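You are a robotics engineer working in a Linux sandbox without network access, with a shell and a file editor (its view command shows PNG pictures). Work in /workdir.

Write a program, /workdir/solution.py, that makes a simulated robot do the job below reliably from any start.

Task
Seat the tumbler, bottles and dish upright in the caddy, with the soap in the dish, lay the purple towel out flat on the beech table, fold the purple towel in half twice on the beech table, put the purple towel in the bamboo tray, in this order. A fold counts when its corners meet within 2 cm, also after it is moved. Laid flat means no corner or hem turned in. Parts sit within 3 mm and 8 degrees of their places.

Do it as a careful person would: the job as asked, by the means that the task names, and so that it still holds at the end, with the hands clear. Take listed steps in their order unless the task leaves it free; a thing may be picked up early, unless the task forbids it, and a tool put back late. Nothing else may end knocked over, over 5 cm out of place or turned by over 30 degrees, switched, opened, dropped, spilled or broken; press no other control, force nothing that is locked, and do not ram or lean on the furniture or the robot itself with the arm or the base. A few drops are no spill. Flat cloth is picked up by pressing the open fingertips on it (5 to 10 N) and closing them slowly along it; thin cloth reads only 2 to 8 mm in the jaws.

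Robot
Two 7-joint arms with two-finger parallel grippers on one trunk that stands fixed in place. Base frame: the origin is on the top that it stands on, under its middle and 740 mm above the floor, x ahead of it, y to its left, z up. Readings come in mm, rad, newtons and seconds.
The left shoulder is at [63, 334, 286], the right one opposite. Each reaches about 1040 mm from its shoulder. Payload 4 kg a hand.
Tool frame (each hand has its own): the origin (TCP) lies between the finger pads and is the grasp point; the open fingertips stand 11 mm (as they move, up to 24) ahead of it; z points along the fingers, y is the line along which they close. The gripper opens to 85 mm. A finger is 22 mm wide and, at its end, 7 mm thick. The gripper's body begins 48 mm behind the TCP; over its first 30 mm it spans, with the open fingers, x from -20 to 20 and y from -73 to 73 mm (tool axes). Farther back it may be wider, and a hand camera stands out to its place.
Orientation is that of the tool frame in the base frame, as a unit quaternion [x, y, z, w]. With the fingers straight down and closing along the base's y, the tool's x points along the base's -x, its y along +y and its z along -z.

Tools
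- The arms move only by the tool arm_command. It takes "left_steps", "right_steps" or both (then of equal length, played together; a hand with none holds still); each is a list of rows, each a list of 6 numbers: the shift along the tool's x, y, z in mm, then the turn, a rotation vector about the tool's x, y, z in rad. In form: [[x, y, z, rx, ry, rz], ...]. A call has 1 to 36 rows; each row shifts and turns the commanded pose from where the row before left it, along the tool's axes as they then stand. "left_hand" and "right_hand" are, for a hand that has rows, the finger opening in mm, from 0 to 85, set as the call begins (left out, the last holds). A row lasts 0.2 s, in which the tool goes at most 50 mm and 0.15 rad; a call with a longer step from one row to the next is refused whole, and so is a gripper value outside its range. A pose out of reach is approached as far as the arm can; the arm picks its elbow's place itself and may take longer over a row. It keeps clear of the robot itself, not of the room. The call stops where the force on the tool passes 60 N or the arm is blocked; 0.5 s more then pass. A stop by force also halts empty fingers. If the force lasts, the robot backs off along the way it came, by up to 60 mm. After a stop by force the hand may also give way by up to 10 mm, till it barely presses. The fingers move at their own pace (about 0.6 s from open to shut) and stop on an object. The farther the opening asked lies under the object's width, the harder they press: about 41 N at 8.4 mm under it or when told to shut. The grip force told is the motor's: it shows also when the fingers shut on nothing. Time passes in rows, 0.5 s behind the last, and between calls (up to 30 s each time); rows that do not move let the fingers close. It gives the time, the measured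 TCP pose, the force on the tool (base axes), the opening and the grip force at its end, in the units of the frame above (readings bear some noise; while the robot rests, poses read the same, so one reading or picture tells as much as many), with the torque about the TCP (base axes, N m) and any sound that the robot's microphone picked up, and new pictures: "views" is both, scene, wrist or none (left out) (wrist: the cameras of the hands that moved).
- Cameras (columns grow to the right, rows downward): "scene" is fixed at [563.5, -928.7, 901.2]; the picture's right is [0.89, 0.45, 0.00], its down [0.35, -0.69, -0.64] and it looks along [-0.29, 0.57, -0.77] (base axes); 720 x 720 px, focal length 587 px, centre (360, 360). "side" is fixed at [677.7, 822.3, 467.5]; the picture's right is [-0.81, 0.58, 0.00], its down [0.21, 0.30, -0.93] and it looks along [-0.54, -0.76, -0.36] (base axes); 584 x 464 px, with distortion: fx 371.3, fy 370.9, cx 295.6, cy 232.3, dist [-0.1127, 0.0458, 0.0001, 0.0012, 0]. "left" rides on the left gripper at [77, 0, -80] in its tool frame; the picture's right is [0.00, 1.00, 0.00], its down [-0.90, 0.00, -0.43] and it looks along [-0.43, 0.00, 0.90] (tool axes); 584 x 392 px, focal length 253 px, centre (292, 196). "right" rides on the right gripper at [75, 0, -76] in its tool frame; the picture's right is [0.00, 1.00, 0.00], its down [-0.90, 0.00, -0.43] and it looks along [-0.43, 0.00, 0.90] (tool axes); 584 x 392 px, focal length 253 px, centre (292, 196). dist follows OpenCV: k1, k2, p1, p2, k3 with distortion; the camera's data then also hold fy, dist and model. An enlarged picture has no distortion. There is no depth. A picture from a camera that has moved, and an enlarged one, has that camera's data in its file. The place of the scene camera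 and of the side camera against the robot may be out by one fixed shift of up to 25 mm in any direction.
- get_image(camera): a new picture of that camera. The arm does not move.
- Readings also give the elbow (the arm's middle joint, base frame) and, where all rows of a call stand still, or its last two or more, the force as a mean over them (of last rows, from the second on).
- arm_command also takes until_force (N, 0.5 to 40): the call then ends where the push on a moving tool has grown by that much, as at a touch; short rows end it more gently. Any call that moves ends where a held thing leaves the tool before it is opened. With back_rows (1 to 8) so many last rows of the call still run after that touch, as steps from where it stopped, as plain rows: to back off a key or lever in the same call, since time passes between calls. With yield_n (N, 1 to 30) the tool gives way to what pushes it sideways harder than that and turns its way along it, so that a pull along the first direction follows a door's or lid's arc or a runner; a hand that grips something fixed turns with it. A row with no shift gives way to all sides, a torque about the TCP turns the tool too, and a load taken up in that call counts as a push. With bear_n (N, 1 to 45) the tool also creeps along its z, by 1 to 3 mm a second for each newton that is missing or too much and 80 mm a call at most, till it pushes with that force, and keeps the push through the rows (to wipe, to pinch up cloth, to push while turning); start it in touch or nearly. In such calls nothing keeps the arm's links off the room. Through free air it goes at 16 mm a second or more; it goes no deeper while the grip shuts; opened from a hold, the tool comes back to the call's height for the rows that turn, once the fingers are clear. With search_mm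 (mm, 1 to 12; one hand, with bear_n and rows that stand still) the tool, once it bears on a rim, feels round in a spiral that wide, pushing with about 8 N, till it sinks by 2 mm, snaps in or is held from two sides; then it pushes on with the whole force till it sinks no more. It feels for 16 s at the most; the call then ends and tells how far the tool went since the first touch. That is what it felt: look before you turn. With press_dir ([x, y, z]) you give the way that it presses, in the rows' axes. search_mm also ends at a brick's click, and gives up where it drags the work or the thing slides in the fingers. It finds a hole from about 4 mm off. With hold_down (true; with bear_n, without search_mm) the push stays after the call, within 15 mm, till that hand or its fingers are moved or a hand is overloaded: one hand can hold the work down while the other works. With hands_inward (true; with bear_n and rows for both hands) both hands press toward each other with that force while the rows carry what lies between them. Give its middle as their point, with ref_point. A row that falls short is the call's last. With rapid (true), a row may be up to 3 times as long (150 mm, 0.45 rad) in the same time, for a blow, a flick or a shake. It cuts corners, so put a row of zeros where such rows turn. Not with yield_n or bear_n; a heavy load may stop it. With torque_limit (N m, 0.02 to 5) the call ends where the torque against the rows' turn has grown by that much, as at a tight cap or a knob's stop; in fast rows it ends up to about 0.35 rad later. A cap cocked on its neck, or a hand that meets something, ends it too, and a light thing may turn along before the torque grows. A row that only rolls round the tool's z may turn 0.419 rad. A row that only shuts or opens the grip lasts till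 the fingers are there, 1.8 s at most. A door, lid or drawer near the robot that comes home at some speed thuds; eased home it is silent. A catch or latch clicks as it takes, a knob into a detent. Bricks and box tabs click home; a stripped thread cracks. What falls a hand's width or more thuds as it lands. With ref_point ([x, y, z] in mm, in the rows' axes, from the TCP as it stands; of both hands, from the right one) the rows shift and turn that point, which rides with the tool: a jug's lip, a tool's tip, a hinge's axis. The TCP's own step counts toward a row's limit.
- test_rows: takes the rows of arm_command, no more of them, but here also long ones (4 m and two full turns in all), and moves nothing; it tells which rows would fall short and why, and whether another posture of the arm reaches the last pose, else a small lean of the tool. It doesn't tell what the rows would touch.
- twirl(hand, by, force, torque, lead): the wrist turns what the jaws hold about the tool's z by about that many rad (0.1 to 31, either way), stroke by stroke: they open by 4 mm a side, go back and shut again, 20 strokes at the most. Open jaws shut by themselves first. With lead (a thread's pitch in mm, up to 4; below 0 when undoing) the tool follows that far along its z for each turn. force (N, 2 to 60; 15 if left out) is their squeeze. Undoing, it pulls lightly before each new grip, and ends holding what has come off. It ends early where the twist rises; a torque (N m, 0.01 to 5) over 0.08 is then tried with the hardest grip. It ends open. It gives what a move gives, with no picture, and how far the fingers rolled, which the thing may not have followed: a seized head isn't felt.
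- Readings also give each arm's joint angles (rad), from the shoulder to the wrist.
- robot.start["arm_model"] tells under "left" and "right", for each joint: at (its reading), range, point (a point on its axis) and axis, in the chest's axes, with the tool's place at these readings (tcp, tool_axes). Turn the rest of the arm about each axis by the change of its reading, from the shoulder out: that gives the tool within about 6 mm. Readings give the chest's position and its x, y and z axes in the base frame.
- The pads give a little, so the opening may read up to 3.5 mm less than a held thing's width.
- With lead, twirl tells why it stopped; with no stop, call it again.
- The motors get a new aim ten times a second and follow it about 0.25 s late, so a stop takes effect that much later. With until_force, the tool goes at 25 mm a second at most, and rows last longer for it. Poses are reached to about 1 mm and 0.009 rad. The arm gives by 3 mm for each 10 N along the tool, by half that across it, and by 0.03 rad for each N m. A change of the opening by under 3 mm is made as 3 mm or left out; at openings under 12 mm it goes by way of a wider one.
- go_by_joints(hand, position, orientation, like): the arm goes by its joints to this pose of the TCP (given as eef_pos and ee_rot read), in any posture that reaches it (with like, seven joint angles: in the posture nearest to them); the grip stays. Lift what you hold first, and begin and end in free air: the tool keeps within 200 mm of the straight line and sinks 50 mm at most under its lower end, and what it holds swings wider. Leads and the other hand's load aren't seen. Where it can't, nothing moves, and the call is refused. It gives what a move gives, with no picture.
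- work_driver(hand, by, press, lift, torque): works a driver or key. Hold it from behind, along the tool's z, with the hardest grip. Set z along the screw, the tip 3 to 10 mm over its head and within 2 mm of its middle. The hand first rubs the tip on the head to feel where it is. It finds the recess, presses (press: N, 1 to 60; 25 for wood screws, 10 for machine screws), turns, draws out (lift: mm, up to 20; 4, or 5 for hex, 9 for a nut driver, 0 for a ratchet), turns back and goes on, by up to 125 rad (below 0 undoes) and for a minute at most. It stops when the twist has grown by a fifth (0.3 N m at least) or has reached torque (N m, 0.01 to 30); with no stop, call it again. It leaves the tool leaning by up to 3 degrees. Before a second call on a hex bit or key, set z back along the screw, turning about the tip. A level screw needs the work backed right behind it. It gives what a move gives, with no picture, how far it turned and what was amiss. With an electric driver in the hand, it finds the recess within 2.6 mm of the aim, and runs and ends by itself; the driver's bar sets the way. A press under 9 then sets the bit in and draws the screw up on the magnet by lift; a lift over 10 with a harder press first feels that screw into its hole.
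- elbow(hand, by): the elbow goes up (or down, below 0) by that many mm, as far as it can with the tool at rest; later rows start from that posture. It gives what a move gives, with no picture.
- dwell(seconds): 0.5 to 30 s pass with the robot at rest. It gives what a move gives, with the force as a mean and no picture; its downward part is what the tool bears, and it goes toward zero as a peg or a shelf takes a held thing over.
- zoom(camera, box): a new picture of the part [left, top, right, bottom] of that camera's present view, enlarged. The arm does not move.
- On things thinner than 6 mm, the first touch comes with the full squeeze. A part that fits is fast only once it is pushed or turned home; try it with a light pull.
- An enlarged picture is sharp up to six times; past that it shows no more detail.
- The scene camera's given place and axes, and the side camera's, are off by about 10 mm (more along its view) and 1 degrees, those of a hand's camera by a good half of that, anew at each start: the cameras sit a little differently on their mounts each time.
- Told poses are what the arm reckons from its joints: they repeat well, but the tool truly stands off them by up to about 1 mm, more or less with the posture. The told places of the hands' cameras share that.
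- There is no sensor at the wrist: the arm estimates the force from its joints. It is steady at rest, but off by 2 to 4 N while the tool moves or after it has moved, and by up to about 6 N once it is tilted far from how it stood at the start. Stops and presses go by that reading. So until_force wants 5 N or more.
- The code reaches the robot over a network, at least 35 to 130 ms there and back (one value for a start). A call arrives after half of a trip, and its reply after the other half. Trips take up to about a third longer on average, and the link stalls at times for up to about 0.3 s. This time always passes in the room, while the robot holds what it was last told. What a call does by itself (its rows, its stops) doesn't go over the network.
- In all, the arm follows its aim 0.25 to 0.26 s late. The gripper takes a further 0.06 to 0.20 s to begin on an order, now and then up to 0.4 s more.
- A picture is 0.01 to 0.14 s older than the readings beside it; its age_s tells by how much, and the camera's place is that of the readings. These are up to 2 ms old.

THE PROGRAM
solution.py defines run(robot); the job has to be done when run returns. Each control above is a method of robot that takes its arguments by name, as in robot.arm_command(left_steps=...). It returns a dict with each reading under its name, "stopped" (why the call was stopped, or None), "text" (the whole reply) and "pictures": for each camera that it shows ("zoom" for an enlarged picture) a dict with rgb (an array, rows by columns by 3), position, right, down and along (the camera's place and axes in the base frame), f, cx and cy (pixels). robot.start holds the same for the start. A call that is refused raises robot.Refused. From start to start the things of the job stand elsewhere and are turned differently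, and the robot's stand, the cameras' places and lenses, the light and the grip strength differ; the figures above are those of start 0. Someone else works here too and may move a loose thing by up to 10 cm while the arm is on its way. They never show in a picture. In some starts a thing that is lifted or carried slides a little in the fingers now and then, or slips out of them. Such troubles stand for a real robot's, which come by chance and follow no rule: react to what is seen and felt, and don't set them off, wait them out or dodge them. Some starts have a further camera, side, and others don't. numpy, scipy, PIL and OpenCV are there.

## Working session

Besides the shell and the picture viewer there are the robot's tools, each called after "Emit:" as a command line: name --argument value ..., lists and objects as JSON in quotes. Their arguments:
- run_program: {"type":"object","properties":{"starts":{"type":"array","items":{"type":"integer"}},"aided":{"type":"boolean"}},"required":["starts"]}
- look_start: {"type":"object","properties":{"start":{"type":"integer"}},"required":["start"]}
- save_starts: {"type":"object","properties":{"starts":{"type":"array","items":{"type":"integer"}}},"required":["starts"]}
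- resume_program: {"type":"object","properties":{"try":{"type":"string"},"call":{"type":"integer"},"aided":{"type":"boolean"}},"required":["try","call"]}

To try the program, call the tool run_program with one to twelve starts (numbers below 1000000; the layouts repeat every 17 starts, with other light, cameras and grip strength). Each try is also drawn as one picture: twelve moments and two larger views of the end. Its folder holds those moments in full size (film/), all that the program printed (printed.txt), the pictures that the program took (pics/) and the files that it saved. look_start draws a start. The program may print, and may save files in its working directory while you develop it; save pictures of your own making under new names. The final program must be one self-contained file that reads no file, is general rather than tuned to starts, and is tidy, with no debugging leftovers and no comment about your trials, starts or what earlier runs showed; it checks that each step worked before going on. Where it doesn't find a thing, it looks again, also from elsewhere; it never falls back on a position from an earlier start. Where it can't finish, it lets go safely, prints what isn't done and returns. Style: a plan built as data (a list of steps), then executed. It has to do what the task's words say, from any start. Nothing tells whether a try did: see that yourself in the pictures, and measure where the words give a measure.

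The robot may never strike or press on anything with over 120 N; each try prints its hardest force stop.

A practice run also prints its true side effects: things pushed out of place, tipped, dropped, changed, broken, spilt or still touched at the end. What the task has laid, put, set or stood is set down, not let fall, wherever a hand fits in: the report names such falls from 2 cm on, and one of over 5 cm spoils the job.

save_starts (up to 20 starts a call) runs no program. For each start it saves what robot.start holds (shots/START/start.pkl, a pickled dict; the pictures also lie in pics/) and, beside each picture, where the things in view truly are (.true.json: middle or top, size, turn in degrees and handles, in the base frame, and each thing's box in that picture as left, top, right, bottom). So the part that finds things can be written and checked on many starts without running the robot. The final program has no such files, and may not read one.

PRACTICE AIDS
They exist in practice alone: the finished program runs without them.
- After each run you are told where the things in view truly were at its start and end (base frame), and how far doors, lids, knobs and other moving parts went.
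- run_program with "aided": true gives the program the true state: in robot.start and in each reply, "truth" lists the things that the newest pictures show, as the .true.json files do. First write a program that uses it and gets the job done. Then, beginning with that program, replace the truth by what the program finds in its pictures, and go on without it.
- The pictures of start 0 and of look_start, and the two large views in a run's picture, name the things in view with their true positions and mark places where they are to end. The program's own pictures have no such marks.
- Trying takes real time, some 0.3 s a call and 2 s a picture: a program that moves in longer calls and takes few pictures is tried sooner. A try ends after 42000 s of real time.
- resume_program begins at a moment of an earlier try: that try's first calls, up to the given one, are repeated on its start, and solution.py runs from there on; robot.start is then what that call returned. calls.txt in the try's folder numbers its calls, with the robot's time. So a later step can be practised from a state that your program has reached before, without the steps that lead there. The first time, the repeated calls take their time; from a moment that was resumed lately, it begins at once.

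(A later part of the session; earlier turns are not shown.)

```bash
cd /workdir; wc -l dev/p1_core.py dev/p2a_see.py dev/p2_caddy.py dev/p3_towel.py dev/x18.py dev/dbg.py
```

```text
  452 dev/p1_core.py
  234 dev/p2a_see.py
  467 dev/p2_caddy.py
  522 dev/p3_towel.py
   88 dev/x18.py
   34 dev/dbg.py
 1797 total
```

```bash
cd /workdir; cat dev/p3_towel.py
```

```text
# ---------------------------------------------------------------- seeing the towel

TOWEL_LONG, TOWEL_SHORT, CLOTH = 497., 300., 4.

# A convex corner of an outline: where it is, its angle, its index on the outline and the directions of its sides.
Corner = namedtuple('Corner', 'point angle index sides')


class Edge(namedtuple('Edge', 'start end whole')):
    """A straight stretch of an outline, with the cloth on its left; `whole` if it is a full side of the towel."""

    @property
    def is_long(self):
        return length(self.end - self.start) > TOWEL_SHORT + 25


def cloth_mask(view):
    """The patch of purplish pixels that holds the most surely purple ones."""
    red, green, blue = view.logs()
    sure = ndimage.binary_opening((red + blue - 2 * green > 0.3) & (blue > red - 0.05), iterations=2)
    likely = ndimage.binary_opening((red + blue - 2 * green > 0.22) & (blue > green - 0.02) & (red > green + 0.03))
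    labels, _ = ndimage.label(sure | likely)
    areas = np.bincount(labels[sure], minlength=1)
    if areas.max() < 600:
        raise Trouble('the towel is not in view')
    return ndimage.binary_fill_holes(labels == areas.argmax())


def tip_ray(view, distance):
    """The line of sight to the middle of the lowest finger's length of a hanging cloth."""
    rays = view.ray(np.argwhere(cloth_mask(view))[:, ::-1])
    lowest = rays[np.argmin(rays[:, 2] / length(rays[:, :2]))]
    return unit(rays[length(rays - lowest) < 42 / distance].mean(axis=0))


def meeting_point(origins, rays):
    """The point nearest to some lines of sight, and its greatest distance from one of them."""
    aside = np.eye(3) - np.einsum('ni,nj->nij', rays, rays)
    point = np.linalg.solve(aside.sum(axis=0), np.einsum('nij,nj->i', aside, origins))
    return point, length(np.einsum('nij,nj->ni', aside, point - origins)).max()


class Outline:
    """The outline of the purple cloth in a view, taken as lying at the given height."""

    SPACING = 2.

    def __init__(self, view, height=CLOTH):
        self.view, self.height = view, height
        contours, _ = cv2.findContours(cloth_mask(view).astype(np.uint8), cv2.RETR_EXTERNAL, cv2.CHAIN_APPROX_NONE)
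        pixels = max(contours, key=len)[::-1, 0].astype(float)
        pixels = self._sharpened(ndimage.gaussian_filter1d(pixels, 1., axis=0, mode='wrap'))
        points = view.on_plane(pixels, height)[:, :2]
        if cross(points, np.roll(points, -1, axis=0)).sum() < 0:
            points = points[::-1]
        points = np.vstack([points, points[:1]])
        arc = np.r_[0, np.cumsum(length(np.diff(points, axis=0)))]
        self.points = np.array([np.interp(np.arange(0, arc[-1], self.SPACING), arc, c) for c in points.T]).T
        self.seen = view.clear(view.pixel(lifted(self.points, height)))
        moments = cv2.moments(self.points.astype(np.float32))
        self.area = moments['m00']
        self.middle = np.array([moments['m10'], moments['m01']]) / self.area

    def _sharpened(self, pixels):
        """Moves each outline pixel to where the colour changes most."""
        rgb = cv2.GaussianBlur(self.view.rgb.astype(np.float32), (0, 0), 0.8)
        tint = (rgb[..., 2] - rgb[..., 1]) / (rgb.sum(axis=2) + 30)
        normal = across(unit(np.roll(pixels, -2, axis=0) - np.roll(pixels, 2, axis=0)))
        offsets = np.arange(-3, 3.1, 0.5)
        change = np.abs(np.gradient(sample(tint, pixels[:, None] + offsets[:, None] * normal[:, None]), axis=1)) ** 2
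        shift = change @ offsets / (change.sum(axis=1) + 1e-9)
        return pixels + ndimage.gaussian_filter1d(shift, 1., mode='wrap')[:, None] * normal

    def along(self, index, start, stop):
        """Indices of the outline from `start` to `stop` mm past an index (before it, where negative)."""
        steps = np.arange(abs(start), abs(stop) + 1, self.SPACING) * np.sign(stop) / self.SPACING
        return (index + steps.astype(int)) % len(self.points)

    def inward(self, index, span=50):
        """The direction that halves the outline's angle at an index."""
        ends = self.points[[self.along(index, span, span)[0], self.along(index, span, -span)[0]]]
        back, ahead = unit(ends - self.points[index])[::-1]
        return direction(bearing(ahead) + (bearing(back) - bearing(ahead)) % 360 / 2)

    def depth(self, point):
        """How far inside the outline a point lies."""
        return cv2.pointPolygonTest(self.points.astype(np.float32), tuple(map(float, point)), True)

    def corners(self, least, most):
        """Sharp convex corners with straight edges."""
        before, after = (np.roll(self.points, k, axis=0) - self.points for k in (12, -12))
        bend = np.degrees(np.arctan2(cross(after, before), np.sum(after * before, axis=1))) % 360
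        found = []
        for index in np.flatnonzero((bend == ndimage.minimum_filter1d(bend, 25, mode='wrap')) & (bend < 135)):
            sides = [self.along(index, 8, reach) for reach in (50, -50)]
            if not all(self.seen[side].all() for side in sides):
                continue
            lines = [fit_line(self.points[side]) for side in sides]
            (p, u, rough_u), (q, v, rough_v) = lines
            angle = np.degrees(np.arccos(np.clip(u @ v, -1, 1)))
            if not least < angle < most or max(rough_u, rough_v) > 2.:
                continue
            point = p + u * cross(q - p, v) / cross(u, v)
            if length(point - self.points[index]) < 9:
                found.append(Corner(point, angle, index, (u, v)))
        return found

    def straight_run(self, index, way, tolerance=10.):
        """Where the outline stops running straight from an index, forward or back (way 1 or -1)."""
        indices = self.along(index, 8, way * 540)
        for count in range(20, len(indices), 2):
            points = self.points[indices[:count]]
            chord = unit(points[-1] - points[0])
            if np.abs(cross(chord, points - points[0])).max() > tolerance or not self.seen[indices[count]]:
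                break
        return self.points[indices[count - 6]]

    def edges(self):
        """The straight stretches that begin at a square corner and are long enough to hold the towel by."""
        corners, found = self.corners(75, 105), []
        for corner, way in product(corners, (1, -1)):
            end = self.straight_run(corner.index, way)
            mates = [c.point for c in corners if length(c.point - end) < 30]
            end = mates[0] if mates else end
            size = length(end - corner.point)
            whole = bool(mates) and min(abs(size - TOWEL_LONG), abs(size - TOWEL_SHORT)) < 15
            if size > 190:
                found.append(Edge(*(corner.point, end)[::way], whole))
        return found

    def rectangle(self):
        """The least rectangle round the outline: middle, direction of its side nearest to x, and its two sizes."""
        middle, sizes, angle = cv2.minAreaRect(self.points.astype(np.float32))
        quarters = round(angle / 90)
        return np.array(middle), direction(angle - 90 * quarters), np.array(sizes[::-1] if quarters % 2 else sizes)

    def quadrangle(self):
        """Where the lines along the four sides meet: the rear right corner, then on round to the left."""
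        middle, way, sizes = self.rectangle()
        local, lines = (self.points - middle) @ np.column_stack([way, across(way)]), []
        for axis, sign in ((0, -1), (1, -1), (0, 1), (1, 1)):
            side = (sign * local[:, axis] > 0) & (np.abs(local[:, 1 - axis]) < sizes[1 - axis] / 2 - 30)
            lines.append(fit_line(self.points[side])[:2])
        return np.array([p + u * cross(q - p, v) / cross(u, v) for (p, u), (q, v) in zip(lines, lines[1:] + lines[:1])])


def fit_line(points):
    """A point of the best line, its direction from the first point to the last, and the points' scatter about it."""
    middle = points.mean(axis=0)
    way = np.linalg.svd(points - middle, full_matrices=False)[2][0]
    way = way * np.sign(way @ (points[-1] - points[0]))
    return middle, way, cross(way, points - middle).std()


# ---------------------------------------------------------------- handling the towel

FINGERTIP = 23.     # ahead of the TCP
PINCH_OPENING, PINCH_FORCE, HEM_INSET = 60, 9, 42.
UPRIGHT = np.zeros(2)
FLAT_REAR = 64.
HANG_X, HANG_Y, HANG_HEIGHT, TIP_HEIGHT = 440., -50., 775., 240.


def level(hand, position, roll, tilt=90.):
    """A pose that points toward the other arm's side, with the camera below (roll 0) or above (roll 180)."""
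    return Pose(np.array(position, float), 180 + SIDE[hand] * (90 - roll), np.array([0., -tilt * SIDE[hand]]))


def from_the_front(hang, x, y, thickness=CLOTH):
    """Legs that hang a cloth down before the table and draw it over the front edge till the hands are at (x, y)."""
    up = [(TABLE_FRONT - 10, y, hang + 25), (TABLE_FRONT + 55, y, hang - 50)]
    out = [(TABLE_FRONT + 40 - hang + slope * share * hang, y, share * hang) for share, slope in ((0.7, 0.85), (0.47, 0.7), (0.24, 0.6))]
    return (up, UPRIGHT), (out + [(x + 50, y, thickness + 36), (x - 3, y, thickness + 24), (x, y, thickness + 8)], UPRIGHT)


def with_a_sweep(hang, start, end, thickness=CLOTH, tilt=0):
    """Legs that hang a cloth over `start`, brush its hem along the table, and draw it down till the hands are at `end`."""
    start, end = np.array(start, float), np.array(end, float)
    way = unit(end - start)
    up = [(*(start + 60 * way), hang + 50), (*start, hang + 35)]
    out = [(*(start + 100 * way), hang - 35), (*(end - 30 * way), thickness + 36), (*(end + 3 * way), thickness + 24), (*end, thickness + 8)]
    return (up, -tilt * way), (out, -tilt * way)


class TowelWork:
    """Works the towel in the free lane of the table between the caddy (at y = low) and the tray (at y = high)."""

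    def __init__(self, arms, low, high):
        self.arms, self.low, self.high = arms, low, high
        self.middle = (low + high) / 2
        self.flat_y = float(np.clip(-60., low + 180, high - 160))

    # ---- looking

    def park(self, hand):
        return self.arms.reachable(hand, (400, self.middle + 340 * SIDE[hand], 330), 180)

    def park_both(self):
        self.arms.move({hand: self.park(hand) for hand in HANDS})
        for hand in HANDS:
            self.arms.straighten(hand)

    def survey(self, cloth_height=CLOTH, spot=None):
        """The towel's outline, as whole as can be had, with the hands empty."""
        arms, outlines = self.arms, []
        spot = (330, self.flat_y) if spot is None else spot
        spares = [(430, self.high), (430, self.low), (200, self.middle)]
        for yaw, height in ((270, 370), (180, 420), (270, 440), (180, 440), (270, 440)):
            hand = LEFT if spot[1] > self.high - 100 else RIGHT
            arms.move({hand: arms.reachable(hand, (*(spot - 20 * direction(yaw)), height), yaw), OTHER[hand]: self.park(OTHER[hand])},
                      openings={hand: WIDE_OPEN})
            try:
                outlines.append(Outline(arms.view(hand), cloth_height))
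            except Trouble:
                spares.append(spares.pop(0))
                spot = spares[-1]
                continue
            if outlines[-1].seen.all():
                return outlines[-1]
            if len(outlines) == 3:
                break
            spot = np.clip(outlines[-1].middle, (220, self.low), (480, self.high + 100))
        if not outlines:
            raise Trouble('the towel was not found')
        return max(outlines, key=lambda outline: outline.area)

    def is_free(self, point, margin):
        return self.low + margin < point[1] < self.high - margin and 60 + margin < point[0] < TABLE_FRONT - margin

    # ---- holding

    def holds(self, hand):
        return 0.9 < self.arms.opening(hand) < 45

    def carry(self, paths, step=35., **options):
        self.arms.move(paths, step=step, **options)
        if not all(self.holds(hand) for hand in paths):
            raise Trouble('the cloth slipped out')

    def pinch(self, paths, opening=PINCH_OPENING, force=PINCH_FORCE):
        """Brings the open fingertips down along the paths, presses them on the cloth and shuts them."""
        arms = self.arms
        for extra in (0, 4, 7):
            arms.move(paths, openings={hand: opening + extra for hand in paths})
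            arms.grip({hand: opening + extra for hand in paths}, rows=2, bear_n=force + extra)
            arms.grip({hand: 0 for hand in paths}, bear_n=force + extra)
            paths = {hand: [arms.shifted(hand, 20 * UP), path[-1]] for hand, path in paths.items()
                     if not (arms.opening(hand) > 3.2 and self.holds(hand))}
            if not paths:
                return
        raise Trouble('the jaws caught no cloth')

    def release(self, hands, opening=WIDE_OPEN, follow=(0., 0.)):
        """Lets go, moving by `follow` as the fingers open and keeping the lower finger off the table, and rises."""
        arms = self.arms
        arms.move({hand: arms.shifted(hand, (*follow, opening / 2 * abs(arms.axes(hand)[2, 1]))) for hand in hands},
                  step=10, rest=2, openings={hand: opening for hand in hands})
        self.rise(hands)

    def rise(self, hands):
        self.arms.move({hand: [self.arms.shifted(hand, 70 * UP), self.arms.in_the_open(hand, 260)] for hand in hands})

    def put_down(self):
        """Lowers whatever cloth the hands hold onto the lane, lets go and takes the hands away."""
        arms = self.arms
        holding = [hand for hand in HANDS if self.holds(hand)]
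        if holding and max(arms.position(hand)[2] for hand in holding) < 90:
            self.release(holding)
            holding = []
        for hand in sorted(set(HANDS) - set(holding), key=lambda h: -arms.position(h)[2]):
            clear = arms.shifted(hand, max(0, 240 - arms.position(hand)[2]) * UP)
            arms.move({hand: [clear, self.park(hand)]}, openings={hand: WIDE_OPEN})
        if holding:
            aside = 130 * (len(holding) - 1)
            arms.move({hand: [arms.reachable(hand, (370, self.middle + aside * SIDE[hand], z), 180) for z in (420, 70)]
                       for hand in holding}, step=35)
            self.release(holding)

    # ---- from a heap to a towel folded along its diagonal

    def hang_from(self, outline, attempt):
        """One hand pinches the towel at a corner, or else at an end, and holds it up. Returns that hand."""
        arms = self.arms
        spots = {index: outline.points[index] + 40 * outline.inward(index) for index in range(0, len(outline.points), 3)}
        free = [index for index, spot in spots.items() if self.is_free(spot, 40)]
        if not free:
            raise Trouble('no part of the towel lies free')
        index = max(free, key=lambda i: outline.points[i] @ direction(137 * attempt))
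        hand = LEFT if spots[index][1] > self.high - 120 else RIGHT
        yaw = easier_yaw(hand, spots[index], bearing(outline.inward(index)))
        self.park_both()
        self.pinch({hand: [arms.reachable(hand, (*spots[index], z), yaw, direction(yaw), ahead=FINGERTIP)
                           for z in (180, 60, 12)]})
        self.carry({hand: [arms.at_height(hand, 330), level(hand, (HANG_X, HANG_Y, HANG_HEIGHT), 180)]}, rest=4)
        return hand

    def take_tip(self, hand):
        """Takes the lowest tip of the towel that hangs from the other hand, and returns the distance between the grips."""
        arms, holder, side = self.arms, OTHER[hand], SIDE[hand]

        def sight(shift):
            arms.move({hand: level(hand, (HANG_X + shift, HANG_Y + 190 * side, TIP_HEIGHT + 55), 0)},
                      openings={hand: WIDE_OPEN}, rest=1)
            view = arms.view(hand)
            return view.origin, tip_ray(view, 270)

        for _ in range(5):
            origin, ray = sight(0)
            rise = TIP_HEIGHT - origin[2] - ray[2] * (HANG_Y - origin[1]) / ray[1]
            lift = np.clip(arms.position(holder)[2] + (max(rise, -130) if rise < 25 else rise + 30), 470, HANG_HEIGHT + 40)
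            self.carry({holder: level(holder, (HANG_X, HANG_Y, lift), 180)}, rest=2)
            if rise < -130 and lift > 470:
                continue
            tip, miss = meeting_point(*map(np.array, zip(sight(-60), sight(60))))
            if miss > 12 or length(tip - (HANG_X, HANG_Y, TIP_HEIGHT)) > 150 or tip[2] < 200:
                continue
            arms.move({hand: [level(hand, tip + (0, back * side, 0), 0) for back in (110, 50, 0)]}, step=30)
            arms.grip({hand: 0})
            if self.holds(hand):
                return length(arms.position(hand) - arms.position(holder))
        raise Trouble('the hanging tip was not caught')

    def hand_over(self, hand, distance):
        """Both hands hold the towel: this one takes it up, and the other lets go."""
        arms, other, aside = self.arms, OTHER[hand], max(60., 0.25 * distance)
        self.carry({hand: [level(hand, (HANG_X, HANG_Y + aside * SIDE[hand], 520), 90),
                           level(hand, (HANG_X, HANG_Y, HANG_HEIGHT), 180)],
                    other: [level(other, (HANG_X, HANG_Y + aside * SIDE[other], 520), 90),
                            level(other, (HANG_X, HANG_Y + 1.6 * aside * SIDE[other], HANG_HEIGHT - 0.65 * distance), 0, 70)]})
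        arms.grip({other: WIDE_OPEN})
        arms.move({other: arms.pose(other)._replace(position=arms.position(other) - 50 * arms.axes(other)[:, 2])}, rest=3)

    def lay_diagonal(self, distance):
        """The hands hold opposite corners: the towel is drawn out and laid down doubled, which bares a short edge."""
        arms, angle = self.arms, 72
        line, ahead = direction(angle), direction(angle - 90)
        yaws = {LEFT: angle + 180, RIGHT: angle + 40}
        end = np.array([400, max(self.low + 80, -260)])
        self.carry({hand: arms.reachable(hand, (400, -20 + 0.36 * distance * SIDE[hand], 480), yaws[hand],
                                         lean=np.array([0., -35. * SIDE[hand]])) for hand in HANDS})

        def places(*stations):
            return {RIGHT: [arms.reachable(RIGHT, (*(end - back * ahead), z), yaws[RIGHT]) for back, z in stations],
                    LEFT: [arms.reachable(LEFT, (*(end - back * ahead + (distance - 8) * line), max(z, 70)), yaws[LEFT])
                           for back, z in stations]}
        self.carry(places((200, 420), (280, 350)), rest=3)
        self.carry(places((280, 290), (240, 235), (110, 110), (0, 42)))
        self.release([LEFT])

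    def lay_by_ear(self):
        """The right hand holds a corner of the doubled towel: the left takes the next one, and they lay the towel out."""
        arms, held = self.arms, self.arms.position(RIGHT)[:2]
        arms.move({LEFT: arms.reachable(LEFT, (*(held + (-90, 270)), 260), 270)}, openings={LEFT: WIDE_OPEN})
        ears = [corner for corner in Outline(arms.view(LEFT)).corners(70, 110)
                if 140 < length(corner.point - held) < TOWEL_SHORT + 10 and self.is_free(corner.point, 40)]
        if not ears:
            raise Trouble('no corner lies next to the held one')
        ear = min(ears, key=lambda corner: corner.point[0])
        along, inward = sorted(ear.sides, key=lambda side: side @ (ear.point - held))
        point = ear.point + 16 * along + HEM_INSET * inward
        hang = TOWEL_LONG - HEM_INSET - PINCH_OPENING / 2
        legs = from_the_front(hang + 20, FLAT_REAR + 60, self.flat_y + 5)
        self.drape(self.plan_hold([point, point + 245 * along], 90, legs, holding=RIGHT), (-10, 0), holding=RIGHT)

    def open_up(self, outline, attempt):
        """A hanging towel ends in a corner, and one that hangs from a corner ends in the opposite one."""
        hand = OTHER[self.hang_from(outline, attempt)]
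        distance = self.take_tip(hand)
        for _ in range(4):
            self.hand_over(hand, distance)
            hand = OTHER[hand]
            distance = self.take_tip(hand)
            if distance > 495:
                self.lay_diagonal(distance)
                return self.lay_by_ear()
        raise Trouble('no two opposite corners were caught')

    # ---- two hands side by side

    def abreast(self, stations, span, flips, tip=(0., 0.), pinching=False):
        """Paths for the fingertips of both hands; a station is the place midway and the bearing from right to left."""
        paths = {hand: [] for hand in HANDS}
        for point, height, angle in stations:
            line = direction(angle)
            for spread in range(0, 31, 5):
                poses = {hand: self.arms.reachable(hand, (*(point + SIDE[hand] * span / 2 * line), height),
                                                   angle + flips[hand], line if pinching else None,
                                                   tip - SIDE[hand] * spread * line, FINGERTIP) for hand in HANDS}
                if arms_gap(poses) > 15:
                    break
            else:
                raise Trouble('the hands would touch')
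            for hand, pose in poses.items():
                paths[hand].append(pose._replace(position=pose.position + 11 * np.sin(np.radians(length(pose.lean))) * UP))
        return paths

    def plan_abreast(self, span, *legs, holding=None):
        """Paths for legs of stations, each with its lean, with the hands turned as suits them best; None if none do."""
        plans = []
        for flips in ({LEFT: a, RIGHT: b} for a, b in product((0, 180), repeat=2)):
            try:
                paths = [self.abreast(stations, span - 3 * (n > 0), flips, tip, n == 0) for n, (stations, tip) in enumerate(legs)]
            except Trouble:
                continue
            if holding and abs(wrap(paths[0][holding][0].yaw - self.arms.pose(holding).yaw)) > 90:
                continue
            poses = {hand: [pose for path in paths for pose in path[hand]] for hand in HANDS}
            twist = np.abs(np.unwrap([[last_joint(hand, p) for p in poses[hand]] for hand in HANDS], period=360)).max()
            if twist < 160:
                plans.append((twist / 10 + sum(length(path[hand][-1].lean) for path in paths for hand in HANDS), paths))
        return min(plans, key=lambda plan: plan[0], default=(0, None))[1]

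    def plan_hold(self, points, final, legs, thickness=CLOTH, holding=None, lift=100):
        """Plans to pinch the towel across the line through two points and to carry it along legs of places, each leg
        with its lean; `final` is then the bearing from the right hand to the left."""
        first = final + wrap(2 * (bearing(points[1] - points[0]) - final)) / 2
        middle = np.mean(points, axis=0)
        legs = [([(np.array(place[:2]), place[2], final) for place in places], tip) for places, tip in legs]
        legs[0][0][:0] = [(middle, lift, first)] if lift else []
        down = [(middle, z, first) for z in (200, 50, thickness - 1)]
        return self.plan_abreast(length(points[1] - points[0]), (down, UPRIGHT), *legs, holding=holding)

    def take(self, plan, opening=PINCH_OPENING, force=PINCH_FORCE, holding=None):
        """Carries out the first two legs of a plan: the pinch and the lift."""
        if plan is None:
            raise Trouble('the hands cannot take this hold')
        if not holding:
            self.park_both()
        self.pinch({hand: path for hand, path in plan[0].items() if hand != holding}, opening, force)
        self.carry(plan[1], rest=3)

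    def drape(self, plan, follow, opening=PINCH_OPENING, force=PINCH_FORCE, holding=None, parting=None):
        self.take(plan, opening, force, holding)
        self.carry(plan[2], step=30)
        self.release(HANDS, parting or opening + 10, follow)

    # ---- laying flat

    def hem_points(self, outline, edge, inset, opening):
        """The places nearest to an edge's ends where both fingers land on cloth that lies on the table."""
        along = unit(edge.end - edge.start)
        inward, points = across(along), []
        for end, way in ((edge.start, along), (edge.end, -along)):
            for distance in range(16, 130, 4):
                rim = outline.points[np.argmin(length(outline.points - end - distance * way)
                                               + 3 * np.abs((outline.points - end) @ way - distance))]
                point = rim + inset * inward
                fingers = [point + k * opening / 2 * inward for k in (-1, 1)]
                if outline.depth(fingers[1]) > 12 and all(self.is_free(f, 0) for f in fingers):
                    points.append(point)
                    break
        return points if len(points) == 2 and length(points[1] - points[0]) > 165 else None

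    def plan_lay(self, outline, edge, forward=False, inset=HEM_INSET, opening=PINCH_OPENING):
        """Plans to hang the towel from a short edge and lay it out with its length along x."""
        points, taken = self.hem_points(outline, edge, inset, opening), inset + opening / 2
        if points is None:
            return None
        along = unit(edge.end - edge.start)
        y = self.flat_y + np.sign(along[1]) * ((np.mean(points, axis=0) - (edge.start + edge.end) / 2) @ along)
        if forward:
            return self.plan_hold(points, 90, with_a_sweep(TOWEL_LONG - taken, (115, max(y, -80)), (590, y)))
        return self.plan_hold(points, 90, from_the_front(TOWEL_LONG - taken, FLAT_REAR + taken, y))

    def draw_back(self, edge):
        """Presses two fingertips on the towel near its rear edge and slides it into its place."""
        arms, along = self.arms, unit(edge.start - edge.end)
        down, back = {}, {}
        for hand in HANDS:
            start = (edge.start + edge.end) / 2 - 35 * across(along) + 100 * SIDE[hand] * along
            end = np.array([FLAT_REAR + 35, self.flat_y + 100 * SIDE[hand]])
            last = arms.reachable(hand, (*end, CLOTH + 4), 180, lean=np.array([-15., 0.]), ahead=FINGERTIP)
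            down[hand] = [last._replace(position=last.position + (*(start - end), rise)) for rise in (150, 40, 2)]
            back[hand] = np.r_[end - start, 0]
        self.park_both()
        arms.move(down, openings={hand: 0 for hand in HANDS})
        arms.grip({hand: 0 for hand in HANDS}, rows=2, bear_n=8)
        arms.move({hand: arms.pose(hand)._replace(position=arms.position(hand) + back[hand]) for hand in HANDS},
                  step=10, bear_n=8)
        self.rise(HANDS)

    @staticmethod
    def is_flat(outline):
        _, _, sizes = outline.rectangle()
        return (np.abs(sizes - (TOWEL_LONG, TOWEL_SHORT)).max() < 15 and outline.area > 0.96 * sizes.prod()
                and len(outline.corners(80, 100)) == 4 and outline.points[:, 0].max() < TABLE_FRONT + 25)

    # ---- folding

    def turn_over(self, near, far, thickness, inset=HEM_INSET, opening=PINCH_OPENING, force=PINCH_FORCE, tilt=0, follow=0):
        """Carries the hem between two near corners over onto two far ones; the right hand's corner comes first."""
        arms, takes = self.arms, opening / 2 - 2
        way = unit(np.mean(far - near, axis=0))
        line = unit(near[1] - near[0])
        points = near + inset * way + 16 * np.outer((1, -1), line)
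        far = far - takes * way
        start, end = points.mean(axis=0), far.mean(axis=0) - (inset + takes) * way
        crease, radius = (start + end) / 2, length(end - start) / 2
        arc = [(*(crease - share * radius * np.cos(a) * way), share * radius * np.sin(a) + 2 * thickness + 6)
               for a, share in zip(np.radians([30, 60, 90, 120, 150, 168, 180]), (0.96, 0.92, 0.9, 0.93, 0.97, 1, 1))]
        plan = self.plan_hold(points, bearing(far[1] - far[0]), [(arc[:3], UPRIGHT), (arc[3:], -tilt * way)], thickness, lift=0)
        self.take(plan, opening, force)
        shifts = []
        for hand, corner in zip((RIGHT, LEFT), far):
            seen = [c.point - corner for c in Outline(arms.view(hand), thickness).corners(65, 115)]
            shifts += [shift for shift in seen if length(shift) < 35]
        NOTE('shifts', *shifts)
        shift = np.r_[np.mean(shifts, axis=0), 0] if shifts else np.zeros(3)
        self.carry({hand: [offset(pose, shift) for pose in path] for hand, path in plan[2].items()}, step=20)
        self.release(HANDS, opening + 10, follow * way)

    def put_in(self, outline, middle, along, opening=80, force=12):
        """Pinches the folded towel along its middle, and sets it down in the tray."""
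        arms, (start, way, _) = self.arms, outline.rectangle()
        plan = self.plan_hold([start - 85 * way, start + 85 * way], bearing(along),
                              [([(*middle, 100)], UPRIGHT), ([(*middle, 50), (*middle, 6 + 4 * CLOTH + 3)], UPRIGHT)], 4 * CLOTH + 2)
        self.take(plan, opening, force)
        self.carry(plan[2], step=12)
        arms.grip({hand: 0 for hand in HANDS}, rows=2, bear_n=6)
        arms.grip({hand: opening for hand in HANDS}, rows=4, bear_n=6)
        self.rise(HANDS)
```

```bash
cd /workdir; cat dev/x18.py; cat dev/dbg.py
```

```text
ARMS = []
def NOTE(*a): log('   #', *a)
def scene(arms): arms.call('get_image', camera='scene')
def side(arms):
    try: arms.call('get_image', camera='side')
    except Trouble: pass
FLIP = [(42, 60, 0), (42, 60, 30), (32, 60, 0), (30, 50, 20), (22, 60, 15), (36, 52, 0)]
def flatten(w, k):
    arms = w.arms; opens = 0; lays = 0; last = None
    for attempt in range(10):
        try:
            o = w.survey()
            log('RECT', o.rectangle(), int(o.area), [(c.point.round().tolist(), round(c.angle)) for c in o.corners(60, 120)], own(arms))
            if w.is_flat(o): return o, last
            if arms.state['time'] > 290: return None, last
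            edges = [e for e in o.edges() if not e.is_long] if o.area > 90000 else []
            log('EDGES', [(e.start.round().tolist(), e.end.round().tolist(), e.whole, round(length(e.end - e.start))) for e in edges])
            out = lambda e: -across(unit(e.end - e.start))[0]
            rear = [e for e in edges if e.whole and out(e) < -0.9]
            if rear and last == 'forward':
                print('drag', end=' '); last = 'drag'; w.draw_back(rear[0]); continue
            forward = lays >= 2 and last == 'flip'
            inset, W, follow = FLIP[(k + 3 * (lays > 0)) % 6] if not forward else (42, 60, 30)
            plans = [(2 * e.whole + length(e.end - e.start) / 1000 + 1.2 * out(e), out(e) > 0, w.plan_lay(o, e, forward and out(e) > 0, inset, W)) for e in edges] if lays < 5 else []
            plans = [p for p in plans if p[2]]
            if plans:
                merit, front, plan = max(plans, key=lambda p: p[0]); lays += 1
                last = 'rear' if not front else 'forward' if forward else 'flip'; print(last, end=' '); log('LAY', last, inset, W, follow)
                w.drape(plan, (follow if last == 'forward' else -follow, 0), W); w.used = (inset, W, follow)
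            else:
                opens += 1; lays = 0; print('open', end=' '); last = 'open'
                w.open_up(o, opens - 1)
        except Trouble as t:
            log('TROUBLE', t); print('trouble', str(t)[:50], end=' '); scene(arms); w.put_down()
    return None, last
_carry = TowelWork.carry
def carry(self, paths, **k):
    _carry(self, paths, **k)
    if {'turn_over', 'put_in', 'fold_mid'} & set(callers()): side(self.arms)
TowelWork.carry = carry
_tt = TowelWork.take_tip
def take_tip(self, hand):
    d = _tt(self, hand); log('TIP', d); return d
TowelWork.take_tip = take_tip
def gaps(arms):
    c = np.array(own(arms)[0], float); return {f'{i}{j}': int(length(c[i, :2] - c[j, :2])) for i in range(4) for j in range(i)}
def close(w, o, h):
    q = o.quadrangle(); p = q[1] if h > 10 else (q[1] + q[2]) / 2
    m = o.middle; w.arms.move({RIGHT: w.arms.reachable(RIGHT, (m[0] + 60, m[1], 200), 180)}); w.arms.view(RIGHT)
def fold_mid(w, pts, final, legs, th, follow, W=60, F=9, parting=None): w.drape(w.plan_hold(pts, final, legs, th), follow, W, F, parting=parting)
def folds(w, o, last, tray, k):
    arms = w.arms; q = o.quadrangle(); flips = last == 'flip'
    if flips or k == 0:
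        inset, W, follow = getattr(w, 'used', FLIP[0]) if flips else (32, 60, 0)
        w.turn_over(q[[0, 3]], q[[1, 2]], CLOTH, inset, W, 9, [0, 30][k % 2], follow)
    else:
        a, b = (q[0] + q[1]) / 2, (q[2] + q[3]) / 2; v = unit(b - a); d = np.array([-2., 0])
        fold_mid(w, [a + 16 * v + d, b - 16 * v + d], 90, from_the_front(220, 305, w.flat_y), CLOTH, (-25, 0))
    o = w.survey(8, (400, w.flat_y)); log('FOLD1', o.rectangle(), own(arms), gaps(arms)); print('\nfold1', flips, gaps(arms))
    q = o.quadrangle()
    if flips and k != 3:
        w.turn_over(q[[0, 1]], q[[3, 2]], 2 * CLOTH, inset + 3, W + 6, 10, [30, 0][k % 2], follow); y = q[3, 1] - 75
    else:
        a, b = (q[0] + q[3]) / 2, (q[1] + q[2]) / 2; u = unit(b - a); x = (a[0] + b[0]) / 2; W = [60, 50, 60, 50, 70, 56][k]; y = w.low + 280
        fold_mid(w, [a + 20 * u, b - 20 * u], 0, with_a_sweep(155 - W / 2, (x, y - 200), (x, y), 4 * CLOTH, [50, 50, 35, 55, 50, 40][k]), 2 * CLOTH, (0, 25), W, 9, 34); y -= 50
    o = w.survey(16, (o.middle[0], y)); log('FOLD2', o.rectangle(), own(arms), gaps(arms)); print('fold2', gaps(arms))
    close(w, o, 16)
    tc = np.array(tray['top'][:2]); ta = direction(tray['yaw'] - 90); ta = ta * np.sign(ta[0])
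    w.put_in(o, tc, ta, *[(80, 12), (70, 12), (80, 16), (64, 12), (80, 9), (72, 15)][k])
    o = w.survey(22, tc); log('TRAY', o.rectangle(), tc, own(arms), gaps(arms)); print('tray', gaps(arms))
def setup(robot):
    arms = Arms(robot); low, high, tray = true_lane(arms); w = TowelWork(arms, low, high)
    cd = truth(arms, 'caddy')[0]; ax = direction(cd['yaw'] + 90)
    arms.obstacles = np.vstack([TRUNK_SHAPE] + [balls((*(cd['centre'][:2] - 110 * ax), z), (*(cd['centre'][:2] + 110 * ax), z), 42) for z in (20, 70)])
    return arms, w, tray, cd
ORDER = {}
def run(robot):
    arms, w, tray, cd = setup(robot); k = ORDER.get(tuple(int(x) for x in cd['centre'][:2]), 0); log('K', k, w.low, w.high)
    try:
        for h in HANDS: arms.straighten(h)
        arms.calibrate({RIGHT: np.array([350, -480, 380.]), LEFT: np.array([380, 60, 380.])})
        o, last = flatten(w, k)
        if o is None: print('not flat'); return
        print('flat at', round(arms.state['time']), end=' ')
        folds(w, o, last, tray, k)
    except Exception as t:
        log('TROUBLE', traceback.format_exc()); print('failed', str(t)[:80]); scene(arms)

# ======== development overlay
import sys, time, pickle, traceback
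np.set_printoptions(precision=1, suppress=True, linewidth=200)
LOG = open('log.txt', 'w'); T0 = time.time(); COUNT = [0]
def log(*a): print(*a, file=LOG, flush=True)
def truth(arms, name): return [t for t in arms.state.get('truth') or [] if name in t['name']]
def own(arms):
    t = [t for t in truth(arms, 'towel') if 'own_corners' in t]
    return (np.array(t[0]['own_corners']).astype(int).tolist(), t[0]['lies_open']) if t else ''
def callers():
    f = sys._getframe(2); out = []
    while f and f.f_code.co_name != 'run':
        if f.f_code.co_name not in ('move', 'call', 'grip', 'view', 'carry', '<dictcomp>', '<listcomp>', '<lambda>'): out.append(f.f_code.co_name)
        f = f.f_back
    return out[::-1]
_call = Arms.call
def call(self, name, **k):
    r = _call(self, name, **k); COUNT[0] += 1; who = callers(); self.tag = f"{COUNT[0]:03d}_" + '_'.join(who[-2:])
    if name in ('get_image', 'zoom'):
        p = list(r['pictures'].values())[0]
        pickle.dump(dict(p, camera=k['camera'], fix={h: l.fix for h, l in self.lenses.items()}, colour=self.table_colour, truth=r.get('truth'), last={k: v for k, v in self.state.items() if k not in ('pictures', 'arm_model')}), open(self.tag + '.pkl', 'wb'))
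        cv2.imwrite(self.tag + '.png', p['rgb'][:, :, ::-1]); log(self.tag, 'PIC', k['camera'])
    else:
        hs = [h for h in HANDS if h + '_steps' in k or k.get('hand') == h]
        log(self.tag, f"t{r['time']:.0f}", *[f"{h[0].upper()}{self.position(h).round().astype(int).tolist()}w{self.opening(h):.1f}F{length(self.force(h)):.0f}" for h in hs],
            str(own(self)).replace(' ', '') if SHOW_TOWEL[0] else '', ('STOP ' + r['stopped'][:90]) if r.get('stopped') else '', r.get('sound') or '')
    return r
Arms.call = call
SHOW_TOWEL = [True]
def box(c, s, yaw): return np.array(c[:2]) + np.array([[i * s[0] / 2, j * s[1] / 2] for i in (-1, 1) for j in (-1, 1)]) @ turn([0, 0, yaw])[:2, :2].T
def true_lane(arms):
    c, r = truth(arms, 'caddy')[0], truth(arms, 'tray')[0]
    return box(c['centre'], c['size'], c['yaw'])[:, 1].max(), box(r['top'], (200, 300), r['yaw'])[:, 1].min(), r
```

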